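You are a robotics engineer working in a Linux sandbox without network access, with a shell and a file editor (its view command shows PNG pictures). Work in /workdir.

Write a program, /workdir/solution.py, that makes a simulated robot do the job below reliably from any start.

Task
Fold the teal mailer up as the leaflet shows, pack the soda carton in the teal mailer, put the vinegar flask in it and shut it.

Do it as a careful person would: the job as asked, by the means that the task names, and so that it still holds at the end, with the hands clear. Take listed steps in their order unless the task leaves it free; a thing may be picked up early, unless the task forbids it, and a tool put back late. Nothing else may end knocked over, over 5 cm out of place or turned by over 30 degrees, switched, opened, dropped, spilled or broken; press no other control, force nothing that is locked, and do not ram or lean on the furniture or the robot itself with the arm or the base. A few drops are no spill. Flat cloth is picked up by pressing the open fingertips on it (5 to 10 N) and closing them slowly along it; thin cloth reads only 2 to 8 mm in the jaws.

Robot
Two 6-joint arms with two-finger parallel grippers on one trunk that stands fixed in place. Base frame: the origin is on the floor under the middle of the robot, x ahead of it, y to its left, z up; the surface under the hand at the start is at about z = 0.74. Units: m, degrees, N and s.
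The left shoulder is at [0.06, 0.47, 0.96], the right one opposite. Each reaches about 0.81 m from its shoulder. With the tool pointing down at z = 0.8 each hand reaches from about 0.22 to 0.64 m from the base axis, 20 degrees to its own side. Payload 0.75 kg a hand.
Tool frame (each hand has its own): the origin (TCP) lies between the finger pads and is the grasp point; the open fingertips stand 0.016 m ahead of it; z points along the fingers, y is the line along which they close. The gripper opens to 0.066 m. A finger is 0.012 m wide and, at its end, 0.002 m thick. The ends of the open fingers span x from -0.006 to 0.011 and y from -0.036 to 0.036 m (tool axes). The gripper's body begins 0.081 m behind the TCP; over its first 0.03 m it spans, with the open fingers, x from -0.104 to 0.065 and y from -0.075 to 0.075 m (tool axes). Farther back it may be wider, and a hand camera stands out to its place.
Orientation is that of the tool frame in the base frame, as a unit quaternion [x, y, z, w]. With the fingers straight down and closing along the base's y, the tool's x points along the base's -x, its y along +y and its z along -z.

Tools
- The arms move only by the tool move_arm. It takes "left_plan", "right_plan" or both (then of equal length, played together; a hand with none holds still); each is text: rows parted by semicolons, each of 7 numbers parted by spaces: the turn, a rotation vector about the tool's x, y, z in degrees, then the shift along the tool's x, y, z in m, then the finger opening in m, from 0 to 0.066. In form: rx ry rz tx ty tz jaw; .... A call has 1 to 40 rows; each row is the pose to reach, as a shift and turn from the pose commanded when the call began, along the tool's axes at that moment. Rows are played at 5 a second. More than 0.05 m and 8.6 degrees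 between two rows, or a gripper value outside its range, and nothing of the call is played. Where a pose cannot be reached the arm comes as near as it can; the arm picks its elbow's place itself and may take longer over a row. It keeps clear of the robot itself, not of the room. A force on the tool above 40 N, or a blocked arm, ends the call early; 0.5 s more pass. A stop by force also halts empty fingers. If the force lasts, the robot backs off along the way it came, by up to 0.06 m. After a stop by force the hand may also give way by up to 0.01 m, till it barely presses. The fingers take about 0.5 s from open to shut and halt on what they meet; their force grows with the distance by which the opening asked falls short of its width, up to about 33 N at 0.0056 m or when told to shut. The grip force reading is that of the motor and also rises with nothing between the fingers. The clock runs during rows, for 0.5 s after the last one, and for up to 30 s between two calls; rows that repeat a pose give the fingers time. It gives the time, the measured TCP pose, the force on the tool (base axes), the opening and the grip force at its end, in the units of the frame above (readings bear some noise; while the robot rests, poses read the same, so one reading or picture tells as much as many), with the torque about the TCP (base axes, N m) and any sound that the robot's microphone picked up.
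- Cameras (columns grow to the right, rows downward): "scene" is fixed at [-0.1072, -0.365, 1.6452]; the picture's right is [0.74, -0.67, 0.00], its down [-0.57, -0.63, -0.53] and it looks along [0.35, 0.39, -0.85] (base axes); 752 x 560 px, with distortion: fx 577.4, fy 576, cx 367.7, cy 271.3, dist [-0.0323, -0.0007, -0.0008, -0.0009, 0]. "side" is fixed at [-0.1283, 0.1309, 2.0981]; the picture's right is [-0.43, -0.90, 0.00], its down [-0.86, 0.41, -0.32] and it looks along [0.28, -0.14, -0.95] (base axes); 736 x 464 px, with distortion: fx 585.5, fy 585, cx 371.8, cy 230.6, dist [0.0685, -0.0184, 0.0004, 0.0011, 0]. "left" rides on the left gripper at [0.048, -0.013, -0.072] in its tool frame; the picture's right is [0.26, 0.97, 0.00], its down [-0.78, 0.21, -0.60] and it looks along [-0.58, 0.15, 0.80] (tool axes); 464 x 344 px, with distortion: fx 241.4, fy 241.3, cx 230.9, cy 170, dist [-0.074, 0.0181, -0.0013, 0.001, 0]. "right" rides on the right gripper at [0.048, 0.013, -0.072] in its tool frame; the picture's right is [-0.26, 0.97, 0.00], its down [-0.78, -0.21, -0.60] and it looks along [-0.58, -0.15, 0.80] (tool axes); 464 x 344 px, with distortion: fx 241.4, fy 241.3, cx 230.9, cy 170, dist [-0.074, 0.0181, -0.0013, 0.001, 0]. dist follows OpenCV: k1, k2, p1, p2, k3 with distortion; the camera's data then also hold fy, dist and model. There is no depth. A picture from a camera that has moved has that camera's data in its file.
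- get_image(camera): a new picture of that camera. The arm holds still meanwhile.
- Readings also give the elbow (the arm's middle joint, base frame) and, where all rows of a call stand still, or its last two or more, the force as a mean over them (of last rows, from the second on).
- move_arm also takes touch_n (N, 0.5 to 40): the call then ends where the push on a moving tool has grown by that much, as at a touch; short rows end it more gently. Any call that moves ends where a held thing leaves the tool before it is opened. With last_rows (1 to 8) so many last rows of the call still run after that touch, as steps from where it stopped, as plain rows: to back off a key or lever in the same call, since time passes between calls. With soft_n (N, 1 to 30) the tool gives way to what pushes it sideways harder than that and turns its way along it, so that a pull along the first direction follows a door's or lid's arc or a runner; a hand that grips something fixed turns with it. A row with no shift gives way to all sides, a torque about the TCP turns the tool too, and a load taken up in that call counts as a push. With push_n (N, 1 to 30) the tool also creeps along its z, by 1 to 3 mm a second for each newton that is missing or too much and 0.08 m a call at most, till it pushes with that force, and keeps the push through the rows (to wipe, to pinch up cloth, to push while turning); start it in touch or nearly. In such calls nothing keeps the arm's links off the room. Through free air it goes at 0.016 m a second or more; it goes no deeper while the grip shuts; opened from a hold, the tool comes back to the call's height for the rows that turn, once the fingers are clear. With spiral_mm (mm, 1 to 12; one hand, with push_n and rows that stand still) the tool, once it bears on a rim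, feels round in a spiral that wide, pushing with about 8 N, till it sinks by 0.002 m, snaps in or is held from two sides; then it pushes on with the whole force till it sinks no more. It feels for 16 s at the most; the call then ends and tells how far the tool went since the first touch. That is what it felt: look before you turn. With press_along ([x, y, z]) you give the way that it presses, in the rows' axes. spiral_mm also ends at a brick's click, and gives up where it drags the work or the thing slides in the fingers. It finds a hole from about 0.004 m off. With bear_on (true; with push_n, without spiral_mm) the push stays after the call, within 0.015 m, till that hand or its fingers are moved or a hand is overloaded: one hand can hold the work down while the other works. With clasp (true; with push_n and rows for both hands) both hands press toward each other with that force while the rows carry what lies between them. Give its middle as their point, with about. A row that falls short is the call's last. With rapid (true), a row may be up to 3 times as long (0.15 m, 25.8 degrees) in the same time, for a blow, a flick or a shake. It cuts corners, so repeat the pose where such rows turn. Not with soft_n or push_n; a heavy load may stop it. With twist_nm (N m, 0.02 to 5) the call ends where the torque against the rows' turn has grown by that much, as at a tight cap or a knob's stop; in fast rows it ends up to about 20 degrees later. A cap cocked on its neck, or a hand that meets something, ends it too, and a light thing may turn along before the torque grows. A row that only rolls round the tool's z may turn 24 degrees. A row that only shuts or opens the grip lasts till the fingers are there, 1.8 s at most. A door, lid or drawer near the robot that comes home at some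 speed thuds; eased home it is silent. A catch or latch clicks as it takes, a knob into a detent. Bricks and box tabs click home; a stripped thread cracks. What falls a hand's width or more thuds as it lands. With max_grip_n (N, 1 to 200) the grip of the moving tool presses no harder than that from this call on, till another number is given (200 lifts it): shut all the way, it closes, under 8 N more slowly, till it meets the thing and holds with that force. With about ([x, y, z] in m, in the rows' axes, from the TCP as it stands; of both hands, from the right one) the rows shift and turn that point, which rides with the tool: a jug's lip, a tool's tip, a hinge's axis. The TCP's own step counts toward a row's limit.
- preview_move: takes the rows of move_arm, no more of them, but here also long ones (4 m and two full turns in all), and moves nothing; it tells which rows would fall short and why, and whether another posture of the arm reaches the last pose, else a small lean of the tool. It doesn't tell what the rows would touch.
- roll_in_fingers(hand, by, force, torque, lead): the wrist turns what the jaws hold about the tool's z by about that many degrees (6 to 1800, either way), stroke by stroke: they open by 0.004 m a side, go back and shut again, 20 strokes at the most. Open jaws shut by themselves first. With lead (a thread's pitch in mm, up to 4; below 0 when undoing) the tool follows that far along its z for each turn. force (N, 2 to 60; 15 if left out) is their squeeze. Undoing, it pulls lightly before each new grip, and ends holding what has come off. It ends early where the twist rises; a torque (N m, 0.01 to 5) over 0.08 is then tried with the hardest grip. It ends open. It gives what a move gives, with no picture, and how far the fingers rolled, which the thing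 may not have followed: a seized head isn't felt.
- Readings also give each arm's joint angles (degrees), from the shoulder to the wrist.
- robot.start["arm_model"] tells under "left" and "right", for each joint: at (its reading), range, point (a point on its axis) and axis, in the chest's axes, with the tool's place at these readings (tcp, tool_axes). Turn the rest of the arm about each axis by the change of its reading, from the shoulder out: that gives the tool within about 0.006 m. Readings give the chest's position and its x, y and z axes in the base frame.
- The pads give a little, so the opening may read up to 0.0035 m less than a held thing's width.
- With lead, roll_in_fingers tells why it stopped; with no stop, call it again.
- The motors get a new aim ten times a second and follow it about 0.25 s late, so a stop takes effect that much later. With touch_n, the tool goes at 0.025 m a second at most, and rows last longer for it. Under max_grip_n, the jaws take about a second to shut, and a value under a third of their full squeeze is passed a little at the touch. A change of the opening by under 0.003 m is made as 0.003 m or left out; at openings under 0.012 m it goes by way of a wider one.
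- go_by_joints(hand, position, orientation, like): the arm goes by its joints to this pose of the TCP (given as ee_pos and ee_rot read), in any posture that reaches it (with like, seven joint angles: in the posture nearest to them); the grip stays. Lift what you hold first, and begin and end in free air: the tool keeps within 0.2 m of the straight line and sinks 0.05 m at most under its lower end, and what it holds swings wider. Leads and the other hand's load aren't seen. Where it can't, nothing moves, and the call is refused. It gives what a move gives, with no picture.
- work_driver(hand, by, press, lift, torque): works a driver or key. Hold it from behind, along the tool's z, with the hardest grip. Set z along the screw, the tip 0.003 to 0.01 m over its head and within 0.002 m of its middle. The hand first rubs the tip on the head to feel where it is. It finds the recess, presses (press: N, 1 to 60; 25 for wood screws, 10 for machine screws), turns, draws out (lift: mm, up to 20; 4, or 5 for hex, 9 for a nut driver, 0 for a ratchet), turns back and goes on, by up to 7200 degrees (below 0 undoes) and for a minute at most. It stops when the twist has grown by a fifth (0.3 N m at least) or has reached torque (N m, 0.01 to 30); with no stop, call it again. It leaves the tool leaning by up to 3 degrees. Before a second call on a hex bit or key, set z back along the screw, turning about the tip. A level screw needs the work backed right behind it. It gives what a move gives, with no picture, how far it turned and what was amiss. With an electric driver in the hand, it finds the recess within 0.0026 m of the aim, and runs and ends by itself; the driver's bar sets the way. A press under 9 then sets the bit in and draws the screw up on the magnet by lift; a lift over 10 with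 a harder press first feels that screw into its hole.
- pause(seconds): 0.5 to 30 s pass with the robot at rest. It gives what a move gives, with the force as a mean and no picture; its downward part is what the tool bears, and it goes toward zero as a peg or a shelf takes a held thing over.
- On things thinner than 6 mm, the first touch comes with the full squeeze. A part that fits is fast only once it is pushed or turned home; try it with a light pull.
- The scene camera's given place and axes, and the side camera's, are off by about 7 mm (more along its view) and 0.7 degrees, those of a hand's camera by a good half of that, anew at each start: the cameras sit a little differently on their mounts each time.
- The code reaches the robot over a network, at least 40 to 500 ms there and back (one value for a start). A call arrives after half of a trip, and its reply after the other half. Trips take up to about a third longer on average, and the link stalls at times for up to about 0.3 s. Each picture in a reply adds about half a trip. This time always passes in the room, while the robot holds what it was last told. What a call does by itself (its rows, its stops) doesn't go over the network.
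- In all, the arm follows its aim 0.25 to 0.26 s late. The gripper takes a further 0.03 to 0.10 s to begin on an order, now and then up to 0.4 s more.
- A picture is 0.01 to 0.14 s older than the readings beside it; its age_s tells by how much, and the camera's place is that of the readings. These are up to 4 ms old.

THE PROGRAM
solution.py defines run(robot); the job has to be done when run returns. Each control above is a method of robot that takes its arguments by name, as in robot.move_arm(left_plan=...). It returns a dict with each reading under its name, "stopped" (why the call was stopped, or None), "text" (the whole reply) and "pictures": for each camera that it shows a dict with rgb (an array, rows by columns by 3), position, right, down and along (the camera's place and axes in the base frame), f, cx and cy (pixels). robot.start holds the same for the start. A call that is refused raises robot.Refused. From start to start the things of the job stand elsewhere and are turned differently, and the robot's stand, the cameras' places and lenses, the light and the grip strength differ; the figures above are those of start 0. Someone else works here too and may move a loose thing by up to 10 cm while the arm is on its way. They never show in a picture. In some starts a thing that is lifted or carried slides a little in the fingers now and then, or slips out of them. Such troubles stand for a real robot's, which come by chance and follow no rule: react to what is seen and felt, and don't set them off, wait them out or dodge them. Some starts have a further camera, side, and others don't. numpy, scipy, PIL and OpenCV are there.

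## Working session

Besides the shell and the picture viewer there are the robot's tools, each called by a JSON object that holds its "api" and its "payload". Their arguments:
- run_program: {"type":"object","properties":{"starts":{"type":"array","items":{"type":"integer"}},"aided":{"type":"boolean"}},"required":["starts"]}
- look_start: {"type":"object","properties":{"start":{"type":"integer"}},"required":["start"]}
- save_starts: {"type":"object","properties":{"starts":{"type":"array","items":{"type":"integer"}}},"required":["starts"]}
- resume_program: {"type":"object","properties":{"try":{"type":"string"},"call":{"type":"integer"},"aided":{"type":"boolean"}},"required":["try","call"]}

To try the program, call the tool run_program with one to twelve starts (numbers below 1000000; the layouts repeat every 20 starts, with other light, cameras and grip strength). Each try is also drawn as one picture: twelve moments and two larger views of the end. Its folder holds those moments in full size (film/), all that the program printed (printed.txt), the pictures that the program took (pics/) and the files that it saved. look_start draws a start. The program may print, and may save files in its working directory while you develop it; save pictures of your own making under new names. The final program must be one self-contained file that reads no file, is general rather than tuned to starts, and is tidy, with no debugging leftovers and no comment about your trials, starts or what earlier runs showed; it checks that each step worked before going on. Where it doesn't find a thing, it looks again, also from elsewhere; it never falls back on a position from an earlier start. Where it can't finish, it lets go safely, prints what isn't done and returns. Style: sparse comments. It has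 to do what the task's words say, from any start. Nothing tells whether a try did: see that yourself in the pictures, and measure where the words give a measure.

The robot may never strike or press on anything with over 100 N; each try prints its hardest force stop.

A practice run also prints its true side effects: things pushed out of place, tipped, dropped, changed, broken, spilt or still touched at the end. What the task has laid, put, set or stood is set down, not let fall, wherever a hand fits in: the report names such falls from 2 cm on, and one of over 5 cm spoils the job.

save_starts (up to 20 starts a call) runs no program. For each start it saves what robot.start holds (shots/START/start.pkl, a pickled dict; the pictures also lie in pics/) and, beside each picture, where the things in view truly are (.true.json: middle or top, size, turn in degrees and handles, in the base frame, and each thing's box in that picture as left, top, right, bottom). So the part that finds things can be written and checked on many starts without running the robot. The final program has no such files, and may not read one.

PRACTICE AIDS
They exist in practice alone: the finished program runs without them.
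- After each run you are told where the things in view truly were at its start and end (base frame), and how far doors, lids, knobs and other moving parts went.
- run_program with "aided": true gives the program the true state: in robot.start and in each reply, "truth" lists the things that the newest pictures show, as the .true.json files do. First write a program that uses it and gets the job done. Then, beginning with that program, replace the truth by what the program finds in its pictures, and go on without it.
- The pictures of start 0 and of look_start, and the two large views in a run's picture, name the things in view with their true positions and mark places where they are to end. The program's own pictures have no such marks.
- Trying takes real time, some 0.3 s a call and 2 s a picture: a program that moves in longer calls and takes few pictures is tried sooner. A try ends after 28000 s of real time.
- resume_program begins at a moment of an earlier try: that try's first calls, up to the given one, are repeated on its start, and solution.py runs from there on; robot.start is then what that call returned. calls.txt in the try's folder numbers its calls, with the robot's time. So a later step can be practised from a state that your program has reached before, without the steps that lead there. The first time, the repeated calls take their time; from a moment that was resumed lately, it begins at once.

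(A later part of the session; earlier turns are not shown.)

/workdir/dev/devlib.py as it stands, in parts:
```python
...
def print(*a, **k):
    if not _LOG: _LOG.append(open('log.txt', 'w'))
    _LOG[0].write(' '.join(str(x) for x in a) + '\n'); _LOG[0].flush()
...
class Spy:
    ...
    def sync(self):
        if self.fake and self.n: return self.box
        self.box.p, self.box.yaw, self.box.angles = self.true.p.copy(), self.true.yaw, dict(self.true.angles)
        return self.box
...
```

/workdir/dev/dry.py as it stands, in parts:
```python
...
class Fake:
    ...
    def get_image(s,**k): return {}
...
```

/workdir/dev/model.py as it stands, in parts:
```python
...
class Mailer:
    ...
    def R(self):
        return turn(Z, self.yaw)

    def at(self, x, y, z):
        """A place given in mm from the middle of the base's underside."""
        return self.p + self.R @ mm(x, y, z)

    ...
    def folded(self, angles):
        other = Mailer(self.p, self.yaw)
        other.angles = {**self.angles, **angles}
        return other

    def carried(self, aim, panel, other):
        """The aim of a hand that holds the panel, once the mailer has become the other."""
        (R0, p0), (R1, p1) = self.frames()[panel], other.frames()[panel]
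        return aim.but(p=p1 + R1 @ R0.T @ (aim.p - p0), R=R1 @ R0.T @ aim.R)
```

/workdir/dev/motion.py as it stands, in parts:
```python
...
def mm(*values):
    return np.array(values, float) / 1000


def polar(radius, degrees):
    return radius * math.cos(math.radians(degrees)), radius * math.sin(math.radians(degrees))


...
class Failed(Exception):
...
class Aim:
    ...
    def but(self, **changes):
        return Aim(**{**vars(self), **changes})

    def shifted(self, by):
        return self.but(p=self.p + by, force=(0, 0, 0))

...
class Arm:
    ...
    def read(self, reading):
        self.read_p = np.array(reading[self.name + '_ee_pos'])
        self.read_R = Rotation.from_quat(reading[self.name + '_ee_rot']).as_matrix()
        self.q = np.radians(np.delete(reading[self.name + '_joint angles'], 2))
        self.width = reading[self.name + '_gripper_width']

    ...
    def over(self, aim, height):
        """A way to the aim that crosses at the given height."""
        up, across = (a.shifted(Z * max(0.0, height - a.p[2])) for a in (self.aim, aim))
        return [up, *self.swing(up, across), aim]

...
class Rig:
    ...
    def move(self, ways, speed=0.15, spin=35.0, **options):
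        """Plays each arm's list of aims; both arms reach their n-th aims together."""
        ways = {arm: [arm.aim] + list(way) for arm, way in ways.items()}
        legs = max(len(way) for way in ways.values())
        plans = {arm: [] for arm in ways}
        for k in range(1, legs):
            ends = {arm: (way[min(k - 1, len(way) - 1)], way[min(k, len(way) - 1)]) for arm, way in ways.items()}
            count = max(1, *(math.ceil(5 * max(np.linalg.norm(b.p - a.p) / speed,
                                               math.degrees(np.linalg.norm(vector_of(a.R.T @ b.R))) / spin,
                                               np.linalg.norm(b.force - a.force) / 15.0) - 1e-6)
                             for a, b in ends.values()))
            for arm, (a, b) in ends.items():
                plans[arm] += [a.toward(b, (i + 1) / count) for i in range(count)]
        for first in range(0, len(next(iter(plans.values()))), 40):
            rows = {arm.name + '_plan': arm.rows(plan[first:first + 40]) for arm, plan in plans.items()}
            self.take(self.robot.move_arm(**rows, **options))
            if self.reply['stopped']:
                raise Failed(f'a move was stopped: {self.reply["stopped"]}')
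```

View /tmp/a.png

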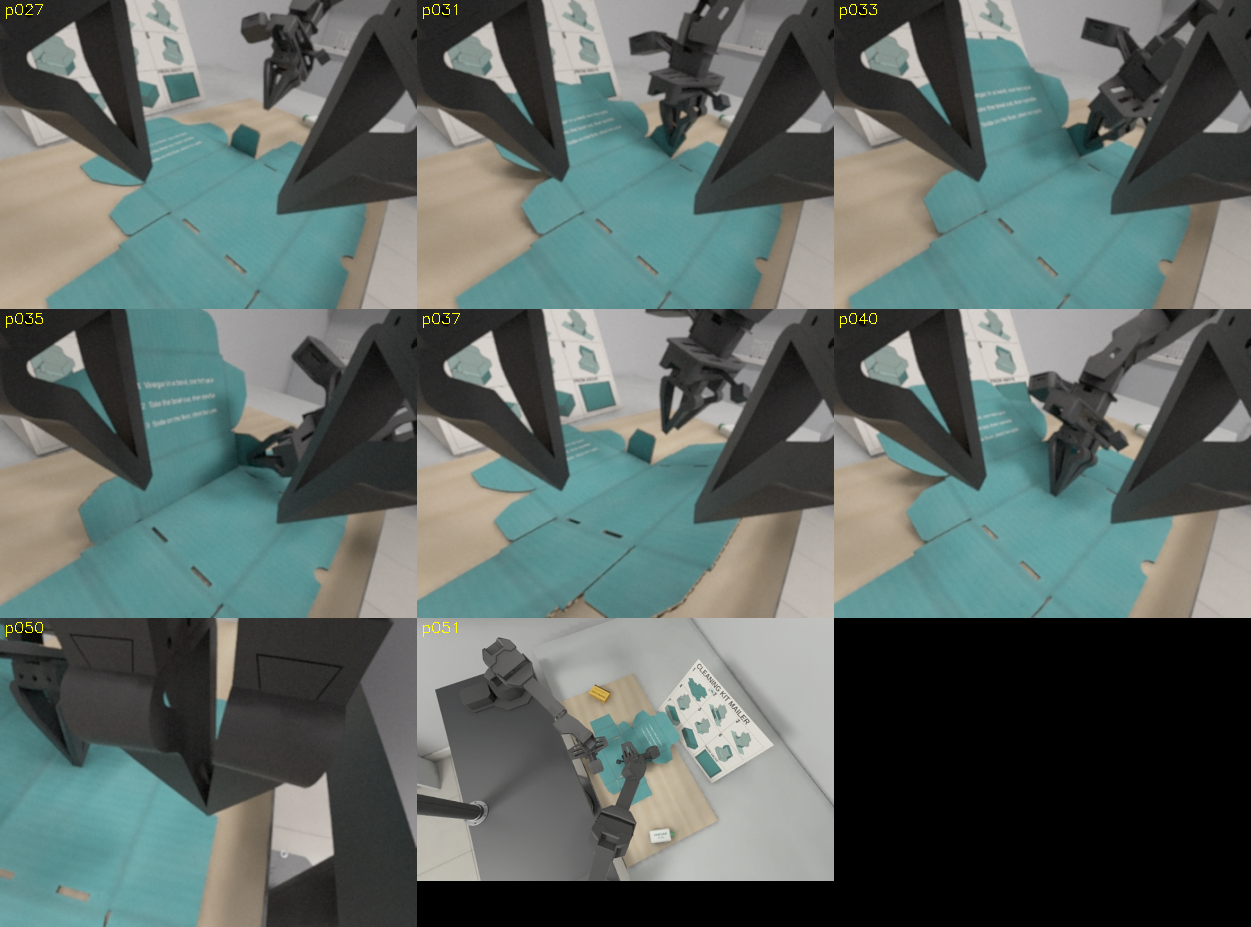

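```bash
cd /workdir
python3 - <<'E'
s=open('/workdir/dev/motion.py').read()
s=s.replace("""            if self.reply['stopped']:
                raise Failed(f'a move was stopped: {self.reply["stopped"]}')""","""            why = self.reply['stopped'] or next((key for key in self.reply if 'out of reach' in key), None)
            if why:
                raise Failed(f'a move ended early: {why}')""")
open('/workdir/dev/motion.py','w').write(s)
E
cat > dev/steps.py <<'E'


class Folder:
    """The hand movements that fold the mailer. Places are in mm, given for the left hand and mirrored for the right."""

    def __init__(self, rig, box):
        self.rig, self.box = rig, box

    def aim(self, arm, place, facing, lean=(0, 0), jaw=0.0, force=(0, 0, 0)):
        mirror = np.array([1, arm.side, 1])
        return self.box.aim(mirror * place, arm.side * facing, mirror[:2] * lean, jaw, mirror * force)

    def go(self, arm, *aims, **options):
        self.rig.move({arm: aims}, **options)

    def reach(self, arm, aim, height=80):
        self.go(arm, *arm.over(aim, self.box.at(0, 0, height)[2]))

    def let_go(self, arm, jaw=0.0, back=40):
        loose = arm.aim.shifted(0)
        self.go(arm, loose, loose.but(jaw=jaw / 1000), loose.but(jaw=jaw / 1000), speed=0.05)
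        self.go(arm, arm.aim.shifted(-loose.R[:, 2] * back / 1000), speed=0.08)

    def pin(self, arm, x, y, lean=(0, 30), facing=180):
        down = self.aim(arm, (x, y, 3), facing, lean)
        self.reach(arm, down.shifted(mm(0, 0, 15)))
        self.go(arm, down, down.but(force=-18 * Z), speed=0.03)

    def pry(self, arm, crease, bearing, radius, facing, upto=55):
        """Presses a fingertip against a flat flap's edge and lifts it by friction, so that the crease takes a set."""
        out = np.array([*polar(1, bearing), 0])

        def aim(degrees, push, press=0.0, gap=0.0):
            along = np.array([out, Z]).T @ polar(1, degrees)
            return self.aim(arm, [*crease, 0] + along * radius + out * (2 + gap), facing, force=-push * along - press * Z)

        self.reach(arm, aim(0, 0, gap=9).shifted(mm(0, 0, 15)))
        self.go(arm, aim(0, 0, gap=9), aim(0, 0, 1, gap=9), aim(0, 0, 1), aim(0, 8, 1), aim(0, 8, 1), speed=0.03)
        self.go(arm, *(aim(degrees, 6.5) for degrees in np.linspace(10, upto, 5)), speed=0.04)
        self.go(arm, aim(upto, 0), aim(upto, 0, gap=25).shifted(mm(0, 0, 15)), speed=0.06)

    def back_ear(self, arm):
        self.pry(arm, (80, 90), 90, 53, 180)

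        def aim(degrees, radius):
            y, z = polar(radius, degrees)
            return self.aim(arm, (82, 90 + y, 1.5 + z), 180, (0, 30))

        self.go(arm, aim(30, 75), aim(3, 62), *(aim(degrees, 38) for degrees in np.linspace(6, 162, 9)), speed=0.06)
        self.box.angles['back ear', arm.side] = 94
        self.go(arm, aim(135, 40), aim(100, 42), aim(60, 50), aim(55, 80), speed=0.08)

    def raise_back(self, arm, place):
        ear, box = ('back ear', arm.side), self.box
        square = box.folded({ear: 90, 'back': 0})
        grip = square.carried(self.aim(arm, (82, 90, 24), 180, (18, 0), 30), ear, box)
        self.reach(arm, grip.shifted(-grip.R[:, 2] * 0.045))
        self.go(arm, grip, speed=0.06)
        self.go(arm, grip.but(jaw=0))
        way = []
        for degrees in (*np.linspace(10, 80, 8), 65, 50):
            state = box.folded({'back': degrees, ear: 90})
            part = min(1, max(0, len(way) - 2) / 5)
            state.p, state.yaw = box.p + (place - box.p) * part, box.yaw * (1 - part)
            way.append(box.carried(arm.aim, ear, state))
        vars(box).update(vars(state.folded({'back': 80})))
        self.go(arm, *way[:8], speed=0.06)
        vars(box).update(vars(state))
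        self.go(arm, *way[8:], speed=0.06)

    def front_wall(self, arm):
        self.pry(arm, (-56.5, -22), 180, 60.5, 0, 75)
        self.box.angles['front'] = 30

        def aim(degrees, radius):
            x, z = polar(radius, degrees)
            return self.aim(arm, (-56.5 - x, 50, 1.5 + z), 0, (0, 25))

        self.go(arm, aim(40, 85), aim(20, 66), aim(27, 52), aim(45, 46), aim(70, 44), aim(95, 44), speed=0.05)
        self.box.angles['front'] = 168
        self.go(arm, aim(120, 45), aim(140, 46), aim(160, 46), speed=0.05)
        self.box.angles['front'] = 90
        self.go(arm, aim(135, 48), aim(100, 50), aim(70, 55), aim(70, 80), speed=0.08)

    def front_ear(self, arm):
        """One finger stays outside the wall while the other sweeps the ear round, till both squeeze it flat."""
        def aim(degrees, jaw, z=30):
            x, y = np.array([-63, 64]) + polar(jaw / 2, degrees)
            return self.aim(arm, (x, y, z), 90 + degrees, (0, 22), jaw)

        self.reach(arm, aim(100, 66).shifted(self.box.R @ mm(-14, 0, 0)))
        self.go(arm, aim(90, 66), aim(70, 64), aim(50, 55), speed=0.05)
        self.go(arm, aim(30, 46), aim(12, 36), aim(0, 28), speed=0.05)
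        self.box.angles['front ear', arm.side] = 168
        self.go(arm, aim(0, 18), aim(0, 9), aim(0, 9), speed=0.05)
        self.box.angles['front ear', arm.side] = 90
        self.go(arm, aim(0, 28), aim(25, 46), aim(45, 62), aim(45, 62, 75), speed=0.06)

    def hold_back(self, arm):
        ear, box = ('back ear', arm.side), self.box
        held = box.folded({ear: 90, 'back': 87})
        last = self.aim(arm, (28, 90, 3), 0, (-27, 0))
        first = box.folded({ear: 80})
        grip = held.carried(last, ear, first)
        self.reach(arm, grip.but(jaw=0.04).shifted(-grip.R[:, 2] * 0.05))
        self.go(arm, grip.but(jaw=0.04), speed=0.06)
        self.go(arm, grip)
        way = [held.carried(last, ear, box.folded({'back': first.angles['back'] * (1 - part) + 87 * part, ear: 80 + 10 * part})) for part in np.linspace(0.2, 1, 5)]
        box.angles.update(held.angles)
        return way

    def side_wall(self, arm):
        def aim(y, z, lean, jaw=0.0):
            """The inner fingertip's place."""
            inner = self.aim(arm, (-6, y, z), 0, (-8, lean), jaw)
            across = inner.R[:, 1] * np.sign(inner.R[:, 1] @ self.box.R[:, 1] * arm.side)
            return inner.shifted(across * jaw / 2000)

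        s = arm.side
        def expect(*a):
            self.box.angles.update(zip([('outer', s), ('top', s), ('inner', s)], a))
        self.pry(arm, (0, 159), 90, 57, 0, 55)
        expect(0, 2, 20)
        self.go(arm, aim(228, 30, 25), aim(224, 3, 25), aim(203, 5, 30), speed=0.06)
        expect(45, 15, 15)
        self.go(arm, aim(190, 25, 35), aim(172, 52, 40), aim(148, 74, 40), speed=0.05)
        expect(88, 30, 30)
        self.go(arm, aim(120, 86, 40), aim(90, 88, 40), aim(66, 82, 40), speed=0.05)
        self.go(arm, aim(66, 82, 40, 25), aim(64, 78, 40, 46), aim(60, 66, 38, 46), speed=0.04)
        expect(90, 70, 70)
        self.go(arm, aim(60, 52, 28, 41), aim(62, 38, 15, 35), aim(66, 22, 0, 30), aim(68, 12, 0, 28), speed=0.04)
        expect(90, 90, 90)
        self.go(arm, aim(76, 12, 0, 19), aim(84, 12, 0, 11), aim(87, 12, 0, 5), aim(87, 12, 0, 5), speed=0.04)
E
cat > dev/mk.sh <<'E'
cd /workdir; cat dev/motion.py dev/model.py dev/steps.py dev/devlib.py dev/$1.py > solution.py; python3 dev/dry.py ${2:-9} 2>&1 | tail -${3:-40}
E
cat > dev/e10.py <<'E'
RESUME = None
def experiment(rig, spy):
    B, A, box = rig.left, rig.right, spy.box
    f = Folder(rig, box)
    def look(*arms):
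        for a in arms: spy.get_image(camera=getattr(a, 'name', a))
        spy.sync()
    def view(arm):
        f.reach(arm, f.aim(arm, (-40, 150, 110), 110, (-10, 20), 66), 100); look(arm)
    f.pin(A, 80, -10); look(B)
    f.back_ear(B); f.let_go(A); view(A)
    f.pin(B, 80, -10); look(A)
    f.back_ear(A); f.let_go(B); view(B)
    f.raise_back(A, np.array([0.38, -0.02, 0.749])); look(B)
    f.pin(B, 22, 45, (0, 28)); f.let_go(A, 30, 55); view(A)
    f.front_wall(A); view(A)
    f.front_ear(A); view(A)
    way = f.hold_back(A); box.angles['back'] = 40
    f.let_go(B); view(B); box.angles['back'] = 87
    f.go(A, *way, way[-1].but(force=-15 * Z), speed=0.04); look(B)
    f.front_ear(B); view(B)
    f.side_wall(B); look(A, B)
    f.let_go(B, 30, 60); view(B)
E
sh dev/mk.sh e10
```

```text
34 l d405-lid 3; l d405-wingL -1
40 r f+-front -1; r f--front -1
41 l rail-right cam 14
49 r f+-front -1
51 r f--front 1; r f--front earR -1
56 r cam-wingR 9
57 r f--back earR -1
62 r rail-front earR 10; r f+-front earR -1; r f+-back earR -1; r f+-outerR 0; r f--front earR -1; r f--outerR 2
65 l d405-lid 8; l d405-tuck 9; l d405-wingL 9; l f--front -1
67 l f+-front 1; l f+-front earL -1
72 l f+-innerL -1; l f--innerL 1
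75 l f+-innerL -1; l f--innerL 0
76 l f+-innerL 0; l f--innerL 2
77 l f+-innerL -1; l f--innerL -1
78 l f--outerL 0
Traceback (most recent call last):
  File "/workdir/dev/dry.py", line 43, in <module>
    try: S.run(f)
         ~~~~~^^^
  File "/workdir/solution.py", line 497, in run
    experiment(rig, spy)
    ~~~~~~~~~~^^^^^^^^^^
  File "/workdir/solution.py", line 523, in experiment
    f.side_wall(B); look(A, B)
    ~~~~~~~~~~~^^^
  File "/workdir/solution.py", line 407, in side_wall
    self.go(arm, aim(60, 52, 28, 41), aim(62, 38, 15, 35), aim(66, 22, 0, 30), aim(68, 12, 0, 28), speed=0.04)
    ~~~~~~~^^^^^^^^^^^^^^^^^^^^^^^^^^^^^^^^^^^^^^^^^^^^^^^^^^^^^^^^^^^^^^^^^^^^^^^^^^^^^^^^^^^^^^^^^^^^^^^^^^^
  File "/workdir/solution.py", line 290, in go
    self.rig.move({arm: aims}, **options)
    ~~~~~~~~~~~~~^^^^^^^^^^^^^^^^^^^^^^^^
  File "/workdir/solution.py", line 198, in move
    rows = {arm.name + '_plan': arm.rows(plan[first:first + 40]) for arm, plan in plans.items()}
                                ~~~~~~~~^^^^^^^^^^^^^^^^^^^^^^^^
  File "/workdir/dev/dry.py", line 10, in nrows
    def nrows(self,aims): played[self.name]=aims; return orows(self,aims)
                                                         ~~~~~^^^^^^^^^^^
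  File "/workdir/solution.py", line 165, in rows
    raise Failed(f'the {self.name} hand cannot reach {aim.p.round(3)} {np.degrees(self.commanded).round()}')
solution.Failed: the left hand cannot reach [0.4 0.1 0.8] [  47.   30.  105.   50.   21. -178.]
```

```bash
cd /workdir && python3 - <<'E'
s=open('dev/steps.py').read()
s=s.replace("inner = self.aim(arm, (-6, y, z), 0, (-8, lean), jaw)","inner = self.aim(arm, (-6, y, z), 0.7 * lean, (-8, lean), jaw)")
s=s.replace("(x, y, z), 90 + degrees, (0, 22), jaw)","(x, y, z), 90 + degrees, (-degrees / 10, 22), jaw)")
s=s.replace("8), 65, 50):","8), 62, 44):").replace("60.5, 0, 75)","60.5, 0, 65)")
open('dev/steps.py','w').write(s)
s=open('dev/e10.py').read()
s=s.replace("    f.front_ear(A); view(A)\n","").replace("(0, 28)","(-5, 28)")
open('dev/e10.py','w').write(s)
E
DRAW=47,59,73 sh dev/mk.sh e10
```

```text
18 r f+-back earR -1; r f--back earR 1
21 l rail-right rail 12
29 r f+-back earR -1; r f--back earR -1
30 r cam-front 10; r cam-front earR 10
33 l f+-back earL 1
34 l f+-back earL -1
40 l cam-right cam 17; r f+-front -1; r f--front -1
41 l rail-right cam 12
45 l cam-front 9; l cam-front earL 9
49 r cam-wingR 9
50 r f--back earR -1
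55 r f+-back earR -1; r f+-outerR 0; r f--outerR 2
58 l f--front -1
60 l f+-front 1; l f+-front earL -1
65 l f+-innerL -1; l f--innerL 1
Traceback (most recent call last):
  File "/workdir/dev/dry.py", line 43, in <module>
    try: S.run(f)
         ~~~~~^^^
  File "/workdir/solution.py", line 497, in run
    experiment(rig, spy)
    ~~~~~~~~~~^^^^^^^^^^
  File "/workdir/solution.py", line 522, in experiment
    f.side_wall(B); look(A, B)
    ~~~~~~~~~~~^^^
  File "/workdir/solution.py", line 400, in side_wall
    self.go(arm, aim(228, 30, 25), aim(224, 3, 25), aim(203, 5, 30), speed=0.06)
    ~~~~~~~^^^^^^^^^^^^^^^^^^^^^^^^^^^^^^^^^^^^^^^^^^^^^^^^^^^^^^^^^^^^^^^^^^^^^
  File "/workdir/solution.py", line 290, in go
    self.rig.move({arm: aims}, **options)
    ~~~~~~~~~~~~~^^^^^^^^^^^^^^^^^^^^^^^^
  File "/workdir/solution.py", line 198, in move
    rows = {arm.name + '_plan': arm.rows(plan[first:first + 40]) for arm, plan in plans.items()}
                                ~~~~~~~~^^^^^^^^^^^^^^^^^^^^^^^^
  File "/workdir/dev/dry.py", line 10, in nrows
    def nrows(self,aims): played[self.name]=aims; return orows(self,aims)
                                                         ~~~~~^^^^^^^^^^^
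  File "/workdir/solution.py", line 165, in rows
    raise Failed(f'the {self.name} hand cannot reach {aim.p.round(3)} {np.degrees(self.commanded).round()}')
solution.Failed: the left hand cannot reach [0.4 0.2 0.8] [  31.   21.  125.   51.   21. -177.]
```

```bash
cd /workdir && python3 - <<'E'
s=open('dev/steps.py').read()
s=s.replace("0.7 * lean, (-8, lean), jaw)","0.7 * lean + 0.45 * max(0, y - 90), (-8, lean), jaw)")
s=s.replace("self.pry(arm, (0, 159), 90, 57, 0, 55)","self.pry(arm, (0, 159), 90, 57, 90, 60)")
s=s.replace("(-56.5, -22), 180, 60.5, 0, 65)","(-56.5, 22), 180, 58.5, 0, 60)")
s=s.replace("aim(228, 30, 25), aim(224, 3, 25)","aim(226, 60, 15), aim(226, 30, 25), aim(224, 3, 25)")
open('dev/steps.py','w').write(s)
s=open('dev/e10.py').read()
s=s.replace("22, 45, (-5, 28)","20, 32, (0, 25)").replace("80, -10)","80, 15)")
open('dev/e10.py','w').write(s)
E
DRAW=44,59,72 sh dev/mk.sh e10
```

```text
2 r f+-back 0; r f--back -1
5 l f+-back earL 1; l f--back earL -1
15 l rail-back earL 9; l f+-back -1; l f--back 0
18 r f+-back earR -1; r f--back earR 1
29 r f+-back earR -1; r f--back earR -1
30 r cam-front 10; r cam-front earR 10
33 l rail-right rail 18
34 l rail-back earL 7; l d405-wingL 9; l f+-back earL 0
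40 r f+-front -1; r f--front -1
49 r cam-wingR 9
50 r f--back earR -1
51 l f+-back earL 2
55 r f+-back earR -1; r f+-outerR 0; r f--outerR 2
58 l f--front -1
60 l f+-front 1; l f+-front earL -1
65 l f+-innerL -1; l f--innerL -1
68 l f+-innerL -1; l f--innerL -1
71 l f--front earL -1; l f--outerL -1
72 l f--outerL 1; l f--topL 2
73 l f+-front earL 2; l f+-back earL -1; l f+-topL -1; l f--front earL 0; l f--outerL -1; l f--topL -1
dry ok 194 s 79 calls
```

View /tmp/d.png

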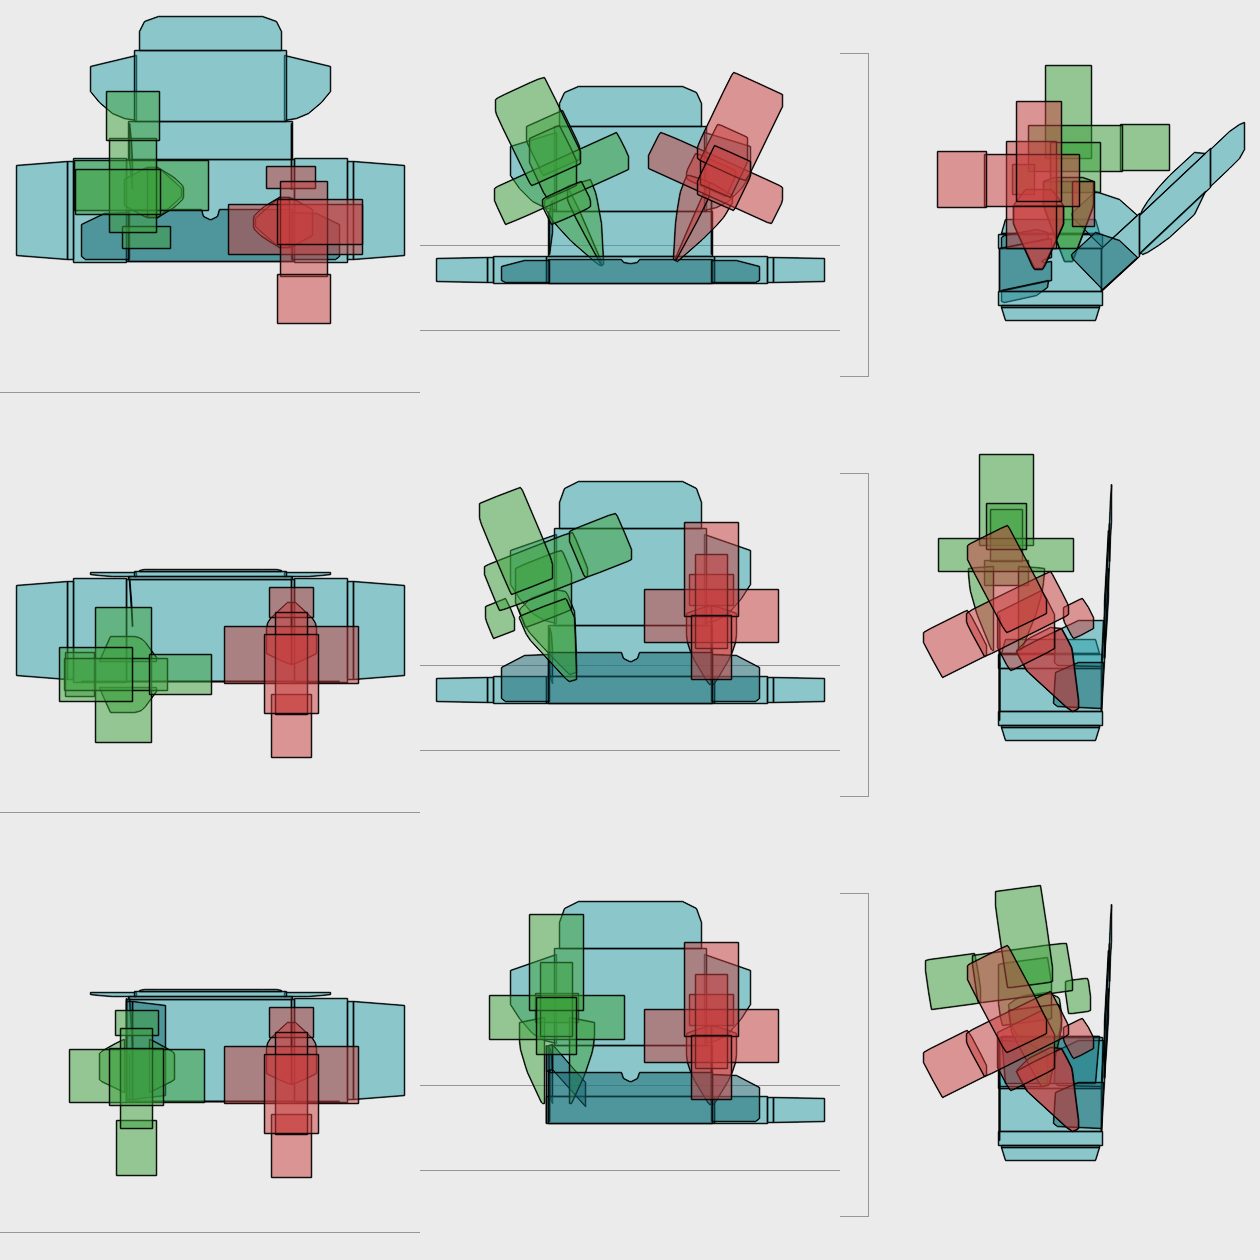

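{"api": "run_program", "payload": {"starts": [9], "aided": true}}

```text
start 9: the program ran to its end; ended at 203 s after 79 calls; force stops 0; side effects: ck box is still touched; ck box right back ear is still touched; picture: runs/015_start9/film.png
truly, at the start (base frame, m): teal mailer middle [0.342, -0.02, 0.75], turned -90.0 degrees; soda carton middle [0.42, 0.328, 0.764], turned 124.0 degrees; teal mailer inside top [0.346, -0.02, 0.752], turned -90.0 degrees; vinegar flask middle [0.389, -0.374, 0.761], turned -18.0 degrees; teal mailer left wall top middle [0.342, 0.136, 0.75], turned to -0.0 degrees (shut 90.0, open 0.0); teal mailer left inner wall middle [0.342, 0.168, 0.75], turned to -0.0 degrees (shut 90.0, open 0.0); teal mailer left outer wall middle [0.342, 0.103, 0.75], turned to 0.0 degrees (shut 90.0, open 0.0); teal mailer left front ear middle [0.257, 0.095, 0.75], turned to -0.0 degrees (shut 90.0, open 0.0); teal mailer left back ear middle [0.427, 0.095, 0.75], turned to 0.0 degrees (shut 90.0, open 0.0); teal mailer right inner wall middle [0.342, -0.208, 0.75], turned to -0.0 degrees (shut 90.0, open 0.0); teal mailer right wall top middle [0.342, -0.176, 0.75], turned to -0.0 degrees (shut 90.0, open 0.0); teal mailer right back ear middle [0.427, -0.135, 0.75], turned to 0.0 degrees (shut 90.0, open 0.0); teal mailer right outer wall middle [0.342, -0.143, 0.75], turned to 0.0 degrees (shut 90.0, open 0.0); teal mailer front wall middle [0.256, -0.02, 0.75], turned to 0.0 degrees (shut 90.0, open 0.0); teal mailer back wall middle [0.428, -0.02, 0.75], turned to -0.0 degrees (shut 90.0, open 0.0); teal mailer right lid wing middle [0.513, -0.124, 0.75], turned to 0.0 degrees (shut 90.0, open 0.0)
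truly, at the end (base frame, m): teal mailer middle [0.381, -0.02, 0.751], turned -89.0 degrees; soda carton middle [0.42, 0.328, 0.764], turned 124.0 degrees; teal mailer inside top [0.385, -0.02, 0.752], turned -89.0 degrees; vinegar flask middle [0.389, -0.374, 0.761], turned -18.0 degrees; teal mailer right back ear middle [0.43, -0.11, 0.787], turned to 88.5 degrees (shut 90.0, open 0.0); teal mailer right outer wall middle [0.382, -0.143, 0.751], turned to 0.5 degrees (shut 90.0, open 0.0); teal mailer right wall top middle [0.382, -0.176, 0.751], turned to -0.0 degrees (shut 90.0, open 0.0); cleaning kit board middle [0.42, -0.02, 0.744], turned -90.0 degrees; teal mailer right inner wall middle [0.383, -0.208, 0.751], turned to -0.0 degrees (shut 90.0, open 0.0); teal mailer back wall middle [0.452, -0.019, 0.776], turned to 60.3 degrees (shut 90.0, open 0.0); teal mailer right front ear middle [0.297, -0.136, 0.751], turned to 0.0 degrees (shut 90.0, open 0.0); teal mailer right lid wing middle [0.495, -0.123, 0.85], turned to 0.1 degrees (shut 90.0, open 0.0); teal mailer left wall top middle [0.379, 0.136, 0.751], turned to -0.1 degrees (shut 90.0, open 0.0); teal mailer left outer wall middle [0.38, 0.103, 0.751], turned to -0.0 degrees (shut 90.0, open 0.0); teal mailer left inner wall middle [0.379, 0.168, 0.751], turned to 0.0 degrees (shut 90.0, open 0.0); teal mailer left front ear middle [0.295, 0.094, 0.752], turned to 0.4 degrees (shut 90.0, open 0.0)
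truly, parts that move: teal mailer left wall top turns from 90 (shut) to 0 (open) degrees: -0 at the start, -0.1 to 1 on the way, -0.1 at the end; teal mailer left inner wall turns from 90 (shut) to 0 (open) degrees: -0 at the start, -0 to 1.1 on the way, 0 at the end; teal mailer left outer wall turns from 90 (shut) to 0 (open) degrees: 0 at the start, -0.1 to 0.6 on the way, -0 at the end; teal mailer left front ear turns from 90 (shut) to 0 (open) degrees: -0 at the start, -0 to 0.4 on the way, 0.4 at the end; teal mailer left back ear turns from 90 (shut) to 0 (open) degrees: 0 at the start, 0 to 0.7 on the way, 0.7 at the end; teal mailer right inner wall turns from 90 (shut) to 0 (open) degrees: -0 at the start, -0 to -0 on the way, -0 at the end; teal mailer right wall top turns from 90 (shut) to 0 (open) degrees: -0 at the start, -0 to -0 on the way, -0 at the end; teal mailer right back ear turns from 90 (shut) to 0 (open) degrees: 0 at the start, 0 to 166.5 on the way, 88.5 at the end
```

```bash
cd /workdir && cut -c1-150 runs/015_start9/log.txt
```

```text
1 r 80,-15,18 e -1,0,-2 F 1,1,3 w 0.0 | tilt 0/0 carton 420,328,764/124/0 flask 389,-374,761/-18/0 board 420,-20,744/-90/0 box 342,-20,0.0
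2 r 80,-15,3 e -2,1,1 F 3,0,27 w 0.0 | tilt 0/1 box 343,-19,0.0
3 pic left 
4 l 80,154,15 e 0,3,-1 F 1,-1,3 w 0.0 | 
5 l 80,145,0 e 4,1,3 F -1,12,10 w 0.0 | tilt 0/0
6 l 80,122,43 e -8,-4,-9 F -8,9,2 w 0.0 | tilt 0/1
7 l 80,147,58 e -1,0,-6 F 9,-9,-4 w 0.0 | 
8 l 82,54,13 e -1,2,-3 F -7,8,3 w 0.0 | 
9 l 82,136,67 e 0,2,-4 F 7,-6,-5 w 0.0 | 
10 r 80,-15,3 e -1,2,0 F -2,-3,8 w 0.0 | tilt 0/0 box 344,-18,0.0
11 r 80,-35,38 e 0,-2,-6 F 7,7,-6 w 0.0 | box 343,-19,0.0
12 r -40,-150,110 e 0,0,2 F 5,6,-2 w 66.0 | 
13 pic right 
14 l 80,15,18 e -1,2,-1 F 2,-1,3 w 0.0 | 
15 l 80,15,3 e 2,0,2 F -5,7,29 w 0.0 | box 345,-21,0.0
16 pic right 
17 r 80,-154,15 e 0,-3,-2 F -1,0,3 w 0.0 | 
18 r 80,-145,0 e 2,-1,1 F -3,-14,6 w 0.0 | 
19 r 80,-122,43 e 0,-11,-9 F -4,-10,2 w 0.0 | RBE 40 tilt 0/1
20 r 80,-147,58 e -1,-1,-5 F 8,8,-4 w 0.0 | RBE 16
21 r 82,-54,13 e 2,-3,-1 F -6,-6,5 w 0.0 | RBE 166 box 346,-22,0.5
22 r 82,-136,67 e 0,-2,-3 F 6,6,-5 w 0.0 | RBE 86
23 l 80,15,3 e 4,0,3 F -2,4,7 w 0.0 | tilt 0/0
24 l 80,35,38 e -1,1,-8 F 8,-9,-5 w 0.0 | box 345,-21,1.0
25 l -40,150,110 e 2,1,-1 F 7,-8,-2 w 66.0 | 
26 pic left 
27 r 96,-85,67 e -2,-1,-7 F -14,-13,1 w 30.0 | 
28 r 82,-88,24 e 1,0,-4 F 9,9,-2 w 30.0 | 
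29 r 82,-88,24 e 0,0,-5 F 14,12,0 w 1.8 | RBE 93 box 345,-19,0.5
30 r 39,-90,31 e -3,0,-3 F 0,0,5 w 1.8 | RBE 86 BW 78 tilt 0/1 box 376,-15,-3.0
31 r 59,-90,35 e 0,-1,-3 F -5,-8,1 w 1.8 | RBE 89 BW 42 tilt 1/2 box 378,-20,0.0
32 pic left box 378,-19,-0.5
33 l 20,32,18 e 0,2,-3 F -2,1,3 w 0.0 | FW 1 box 378,-19,0.0
34 l 20,32,3 e 2,1,3 F -2,4,29 w 0.0 | BW 43 tilt 0/0 box 378,-20,-0.5
35 r 59,-90,35 e 0,-2,-6 F -4,-3,0 w 29.8 | RBE 86 BW 32 box 379,-20,-0.5
36 r 35,-90,85 e -3,-1,-6 F 6,8,-4 w 29.8 | 
37 r -40,-150,110 e 0,-1,0 F 5,6,-3 w 66.0 | 
38 pic right 
39 r -126,-22,15 e 0,-1,-1 F 0,1,3 w 0.0 | 
40 r -117,-22,0 e -4,0,0 F -13,-6,5 w 0.0 | FW 0 box 381,-20,0.5
41 r -88,-22,51 e 9,-10,-9 F -1,-2,-3 w 0.0 | BW 31 box 383,-20,1.0
42 r -113,-22,66 e -1,-2,-4 F 5,10,-4 w 0.0 | 
43 r -53,-50,45 e 0,-1,-1 F -6,-6,2 w 0.0 | 
44 r -13,-50,17 e -1,-1,-1 F -6,-5,4 w 0.0 | box 383,-21,1.0
45 r -84,-50,77 e -1,-1,-3 F 6,6,-4 w 0.0 | box 383,-20,1.0
46 r -40,-150,110 e 0,-1,1 F 6,6,-2 w 66.0 | box 383,-21,1.0
47 pic right 
48 r 51,-99,70 e -1,-2,-4 F -4,-3,2 w 40.0 | 
49 r 37,-95,22 e 1,0,-2 F 1,1,3 w 40.0 | 
50 r 37,-95,22 e 0,0,-2 F 1,0,4 w 0.1 | RBE 80
51 l 20,32,3 e 3,1,2 F 2,-1,10 w 0.0 | 
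52 l 20,49,39 e -1,2,-7 F 8,-8,-6 w 0.0 | 
53 l -40,150,110 e 2,1,-2 F 7,-6,-2 w 66.0 | BW 32
54 pic left 
55 r 28,-90,3 e 4,-1,2 F -1,-6,23 w 0.1 | RBE 88 BW 60 box 381,-19,0.5
56 pic left 
57 l -83,96,30 e 1,2,0 F 1,-1,4 w 66.0 | FW 1 box 381,-20,0.5
58 l -45,85,30 e 0,2,-1 F -6,6,4 w 55.2 | box 381,-19,0.5
59 l -49,64,30 e 1,2,-2 F -4,6,4 w 28.4 | 
60 l -58,64,30 e 1,1,-4 F 6,-8,-5 w 9.4 | 
61 l -41,86,75 e -1,2,-5 F 0,0,-5 w 62.4 | 
62 l -40,150,110 e 0,0,-1 F 5,-8,-3 w 65.4 | 
63 pic left 
64 l 0,227,15 e 2,1,1 F 0,-2,4 w 0.0 | 
65 l 0,218,0 e 4,5,2 F -4,17,10 w 0.0 | 
66 l 0,190,49 e -6,-2,-7 F -3,4,-1 w 0.0 | LIW 1 LWT 1 tilt 0/1 box 380,-20,1.0
67 l 0,214,64 e 0,1,-2 F 6,-6,-4 w 0.0 | 
68 l -6,203,5 e 7,13,1 F -9,16,17 w 0.0 | LIW 0 LWT 0 tilt 0/0 box 381,-20,0.5
69 l -6,148,74 e 2,2,-2 F 0,1,-6 w 0.0 | tilt 0/1
70 l -6,66,82 e 0,1,-1 F -4,6,2 w 0.0 | 
71 l -15,76,52 e 2,2,-2 F -5,7,2 w 45.5 | 
72 l -6,82,12 e 1,3,-2 F 1,1,4 w 27.5 | 
73 l -6,90,12 e -1,2,-5 F 5,-9,-5 w 5.5 | 
74 pic right 
75 pic left 
76 l -6,90,12 e -1,2,-5 F 5,-10,-5 w 29.5 | 
77 l -14,90,71 e 0,2,-6 F 1,-1,-5 w 29.5 | 
78 l -40,150,110 e -1,0,-1 F 6,-8,-2 w 64.5 | 
79 pic left 
```

```bash
cd /workdir
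cat > dev/e11.py <<'E'
RESUME = None
def experiment(rig, spy):
    B, A, box = rig.left, rig.right, spy.box
    f = Folder(rig, box)
    def pry(arm, crease, bearing, radius, facing, lean, jaw, push, speed=0.03):
        print('--', arm.name, crease, 'lean', lean, 'push', push)
        out = np.array([*polar(1, bearing), 0])
        def aim(degrees, push, press=0.0, gap=0.0):
            along = np.array([out, Z]).T @ polar(1, degrees)
            a = f.aim(arm, [*crease, 0] + along * radius + out * gap, facing, out[:2] * lean, jaw, force=-push * along - press * Z)
            return a.but(p=a.p + a.R[:, 1] * np.sign(a.R[2, 1]) * jaw / 2000)
        f.reach(arm, aim(0, 0, gap=9).shifted(mm(0, 0, 15)))
        f.go(arm, aim(0, 0, gap=9), aim(0, 0, 1, gap=9), speed=0.03)
        f.go(arm, aim(0, 0, 1), aim(0, push + 1.5, 1), speed=0.03)
        for d in (12, 25, 45): f.go(arm, aim(d, push), speed=speed)
        f.go(arm, aim(45, 0), aim(45, 0, gap=15).shifted(mm(0, 0, 25)), speed=0.06)
    def pin(arm, x, y):
        if arm.aim.force.any(): f.let_go(arm)
        f.pin(arm, x, y, facing=180 if x > -50 else 90); spy.sync()
    pin(A, 80, 15); pry(B, (80, 90), 90, 53, 180, 10, 40, 6)
    pin(A, 0, 15); pry(B, (0, 159), 90, 57, 180, 10, 40, 6)
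    f.let_go(A); f.reach(A, f.aim(A, (0, 150, 80), 180))
    pin(B, 80, 15); pry(A, (80, 90), 90, 53, 180, 20, 40, 6)
    pin(B, 170, 40); pry(A, (175, 82), 90, 51, 180, 10, 40, 6)
    pin(B, 20, 15); pry(A, (10, 159), 90, 57, 180, 20, 40, 4)
    f.let_go(B); f.reach(B, f.aim(B, (0, 150, 80), 180))
    pin(A, 170, 40); pry(B, (170, 82), 90, 51, 180, 20, 40, 6)
E
sh dev/mk.sh e11
```

```text
2 r f+-back 0; r f--back -1
5 l f+-back earL -1
16 l f+-innerL -1
25 l f+-back -1; l f--back 0
28 r f--back earR -1
36 l f+-lid -1; l f--lid 0
39 r f--wingR -1
50 r f--innerR -1
59 r f+-lid 0; r f--lid -1
62 l f+-wingL -1
dry ok 136 s 66 calls
```

{"api": "run_program", "payload": {"starts": [9], "aided": true}}

```text
start 9: the program ran to its end; ended at 136 s after 66 calls; force stops 0; side effects: ck box lid is still touched; picture: runs/016_start9/film.png
truly, at the start (base frame, m): teal mailer middle [0.342, -0.02, 0.75], turned -90.0 degrees; soda carton middle [0.42, 0.328, 0.764], turned 124.0 degrees; teal mailer inside top [0.346, -0.02, 0.752], turned -90.0 degrees; vinegar flask middle [0.389, -0.374, 0.761], turned -18.0 degrees; teal mailer left wall top middle [0.342, 0.136, 0.75], turned to -0.0 degrees (shut 90.0, open 0.0); teal mailer left inner wall middle [0.342, 0.168, 0.75], turned to -0.0 degrees (shut 90.0, open 0.0); teal mailer left outer wall middle [0.342, 0.103, 0.75], turned to 0.0 degrees (shut 90.0, open 0.0); teal mailer left front ear middle [0.257, 0.095, 0.75], turned to -0.0 degrees (shut 90.0, open 0.0); teal mailer left back ear middle [0.427, 0.095, 0.75], turned to 0.0 degrees (shut 90.0, open 0.0); teal mailer right inner wall middle [0.342, -0.208, 0.75], turned to -0.0 degrees (shut 90.0, open 0.0); teal mailer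 right wall top middle [0.342, -0.176, 0.75], turned to -0.0 degrees (shut 90.0, open 0.0); teal mailer right back ear middle [0.427, -0.135, 0.75], turned to 0.0 degrees (shut 90.0, open 0.0); teal mailer right outer wall middle [0.342, -0.143, 0.75], turned to 0.0 degrees (shut 90.0, open 0.0); teal mailer front wall middle [0.256, -0.02, 0.75], turned to 0.0 degrees (shut 90.0, open 0.0); teal mailer back wall middle [0.428, -0.02, 0.75], turned to -0.0 degrees (shut 90.0, open 0.0); teal mailer right lid wing middle [0.513, -0.124, 0.75], turned to 0.0 degrees (shut 90.0, open 0.0)
truly, at the end (base frame, m): teal mailer middle [0.348, -0.024, 0.751], turned -90.0 degrees; soda carton middle [0.42, 0.328, 0.764], turned 124.0 degrees; teal mailer inside top [0.352, -0.024, 0.752], turned -90.0 degrees; vinegar flask middle [0.389, -0.374, 0.761], turned -18.0 degrees; teal mailer lid middle [0.519, -0.022, 0.75], turned to 0.0 degrees (shut 90.0, open 0.0); teal mailer right lid wing middle [0.52, -0.126, 0.751], turned to 0.3 degrees (shut 90.0, open 0.0); teal mailer left lid wing middle [0.519, 0.081, 0.751], turned to 0.7 degrees (shut 90.0, open 0.0); teal mailer back wall middle [0.434, -0.023, 0.75], turned to -0.0 degrees (shut 90.0, open 0.0); teal mailer tuck flap middle [0.599, -0.022, 0.75], turned to 0.1 degrees (shut 90.0, open 0.0); teal mailer left back ear middle [0.432, 0.092, 0.754], turned to 7.6 degrees (shut 90.0, open 0.0); cleaning kit board middle [0.42, -0.02, 0.744], turned -90.0 degrees; teal mailer right back ear middle [0.434, -0.138, 0.751], turned to 0.1 degrees (shut 90.0, open 0.0); teal mailer left outer wall middle [0.347, 0.099, 0.751], turned to 0.0 degrees (shut 90.0, open 0.0); teal mailer left wall top middle [0.347, 0.132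, 0.751], turned to 0.5 degrees (shut 90.0, open 0.0); teal mailer right outer wall middle [0.349, -0.147, 0.751], turned to 0.1 degrees (shut 90.0, open 0.0); teal mailer left inner wall middle [0.347, 0.164, 0.753], turned to 3.6 degrees (shut 90.0, open 0.0)
truly, parts that move: teal mailer left wall top turns from 90 (shut) to 0 (open) degrees: -0 at the start, -0 to 15.2 on the way, 0.5 at the end; teal mailer left inner wall turns from 90 (shut) to 0 (open) degrees: -0 at the start, -0 to 17.8 on the way, 3.6 at the end; teal mailer left outer wall turns from 90 (shut) to 0 (open) degrees: 0 at the start, 0 to 2.3 on the way, 0 at the end; teal mailer left front ear turns from 90 (shut) to 0 (open) degrees: -0 at the start, -0 to -0 on the way, 0 at the end; teal mailer left back ear turns from 90 (shut) to 0 (open) degrees: 0 at the start, 0 to 26 on the way, 7.6 at the end; teal mailer right inner wall turns from 90 (shut) to 0 (open) degrees: -0 at the start, -0 to 23.1 on the way, 6.3 at the end; teal mailer right wall top turns from 90 (shut) to 0 (open) degrees: -0 at the start, -1 to 14.6 on the way, -1 at the end; teal mailer right back ear turns from 90 (shut) to 0 (open) degrees: 0 at the start, 0 to 7.1 on the way, 0.1 at the end
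```

```bash
cd /workdir && cut -c1-110 runs/016_start9/log.txt | grep -v 'w 0.0'
```

```text
-- left (80, 90) lean 10 push 6
3 l 80,132,18 e 0,2,-2 F 1,0,1 w 40.1 | 
4 l 80,132,3 e 0,2,3 F -3,1,13 w 40.2 | 
5 l 80,123,3 e 4,0,3 F 0,8,8 w 41.2 | box 343,-19,0.0
6 l 80,122,14 e 2,2,-4 F 5,3,-6 w 40.6 | LBE 4
7 l 80,118,26 e 1,4,-8 F 3,6,-6 w 40.7 | LBE 12
8 l 80,108,41 e 1,11,-12 F 0,7,-4 w 40.9 | LBE 26
9 l 80,123,66 e 0,2,-6 F 9,-9,-3 w 40.1 | LBE 7
-- left (0, 159) lean 10 push 6
14 l 0,205,18 e 0,1,0 F 0,-2,2 w 40.1 | 
15 l 0,205,3 e 0,2,2 F -6,4,12 w 40.0 | 
16 l 0,196,3 e 4,3,3 F -6,16,8 w 41.3 | 
17 l 0,195,15 e 3,4,-4 F 0,8,-6 w 41.1 | LOW 2
18 l 0,191,28 e 3,6,-3 F 1,8,-5 w 41.1 | LIW 6 LWT 6
19 l 0,180,44 e 3,10,-5 F 0,9,-3 w 41.2 | LIW 17 LWT 15 LOW 0
20 l 0,195,69 e 0,1,0 F 5,-7,-4 w 40.1 | LIW 3 LWT 0
-- right (80, 90) lean 20 push 6
26 r 80,-133,22 e 1,-1,-2 F 1,1,3 w 39.5 | 
27 r 80,-133,7 e 1,-1,2 F 0,0,10 w 39.4 | box 346,-23,0.0
28 r 80,-124,7 e 4,-2,1 F -4,-13,8 w 40.5 | box 346,-22,0.0
29 r 80,-123,18 e 4,-3,-3 F 6,-4,-6 w 40.3 | RBE 7
30 r 80,-119,29 e -12,12,-5 F 0,0,-5 w 39.5 | RBE 0 tilt 0/1
31 r 80,-109,44 e -10,6,-7 F 0,-1,-5 w 39.5 | 
32 r 80,-124,69 e -1,-2,-3 F 8,6,-4 w 39.5 | 
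-- right (175, 82) lean 10 push 6
37 r 175,-122,18 e -1,-3,-3 F 1,1,4 w 39.5 | 
38 r 175,-122,3 e 0,-2,1 F 0,1,11 w 39.6 | box 348,-24,-0.5
39 r 175,-113,3 e 3,-4,0 F 4,-8,9 w 41.0 | box 349,-24,-0.5
40 r 175,-112,14 e 2,-6,-9 F 5,-6,-6 w 40.3 | 
41 r 175,-109,25 e -9,7,-10 F 1,0,-5 w 39.5 | 
42 r 175,-98,40 e -17,12,-13 F -2,-2,-3 w 39.5 | 
43 r 175,-113,65 e -2,-3,-8 F 12,10,-3 w 39.5 | 
-- right (10, 159) lean 20 push 4
48 r 10,-206,22 e 2,-1,0 F 2,2,3 w 39.5 | 
49 r 10,-206,7 e 0,-1,2 F -4,-3,12 w 39.4 | 
50 r 10,-197,7 e 3,-5,1 F -6,-15,16 w 41.3 | 
51 r 10,-196,19 e 3,-6,-3 F 1,-8,-7 w 40.5 | RIW 1 RWT 1 ROW 2
52 r 10,-192,31 e 2,-8,-3 F 0,-9,-5 w 40.6 | RIW 9 RWT 9 ROW 0
53 r 10,-181,47 e 3,-10,-3 F -2,-11,0 w 40.6 | RIW 23 RWT 14
54 r 10,-196,72 e 0,0,-1 F 7,4,-5 w 39.5 | RIW 6 RWT -1
-- left (170, 82) lean 20 push 6
60 l 170,123,22 e -1,5,-4 F -3,3,4 w 40.0 | 
61 l 170,123,7 e 2,3,5 F -10,6,15 w 39.9 | 
62 l 170,114,7 e 1,-4,4 F -9,14,8 w 40.7 | 
63 l 170,113,17 e -2,-3,-6 F 9,-1,-6 w 40.4 | 
64 l 170,109,28 e -15,-6,-14 F -2,4,-6 w 40.6 | LLW 1
65 l 170,99,43 e -13,-9,-11 F -3,3,-2 w 40.0 | LLW 0
66 l 170,114,68 e -2,3,-9 F 13,-10,-4 w 40.0 | 
```

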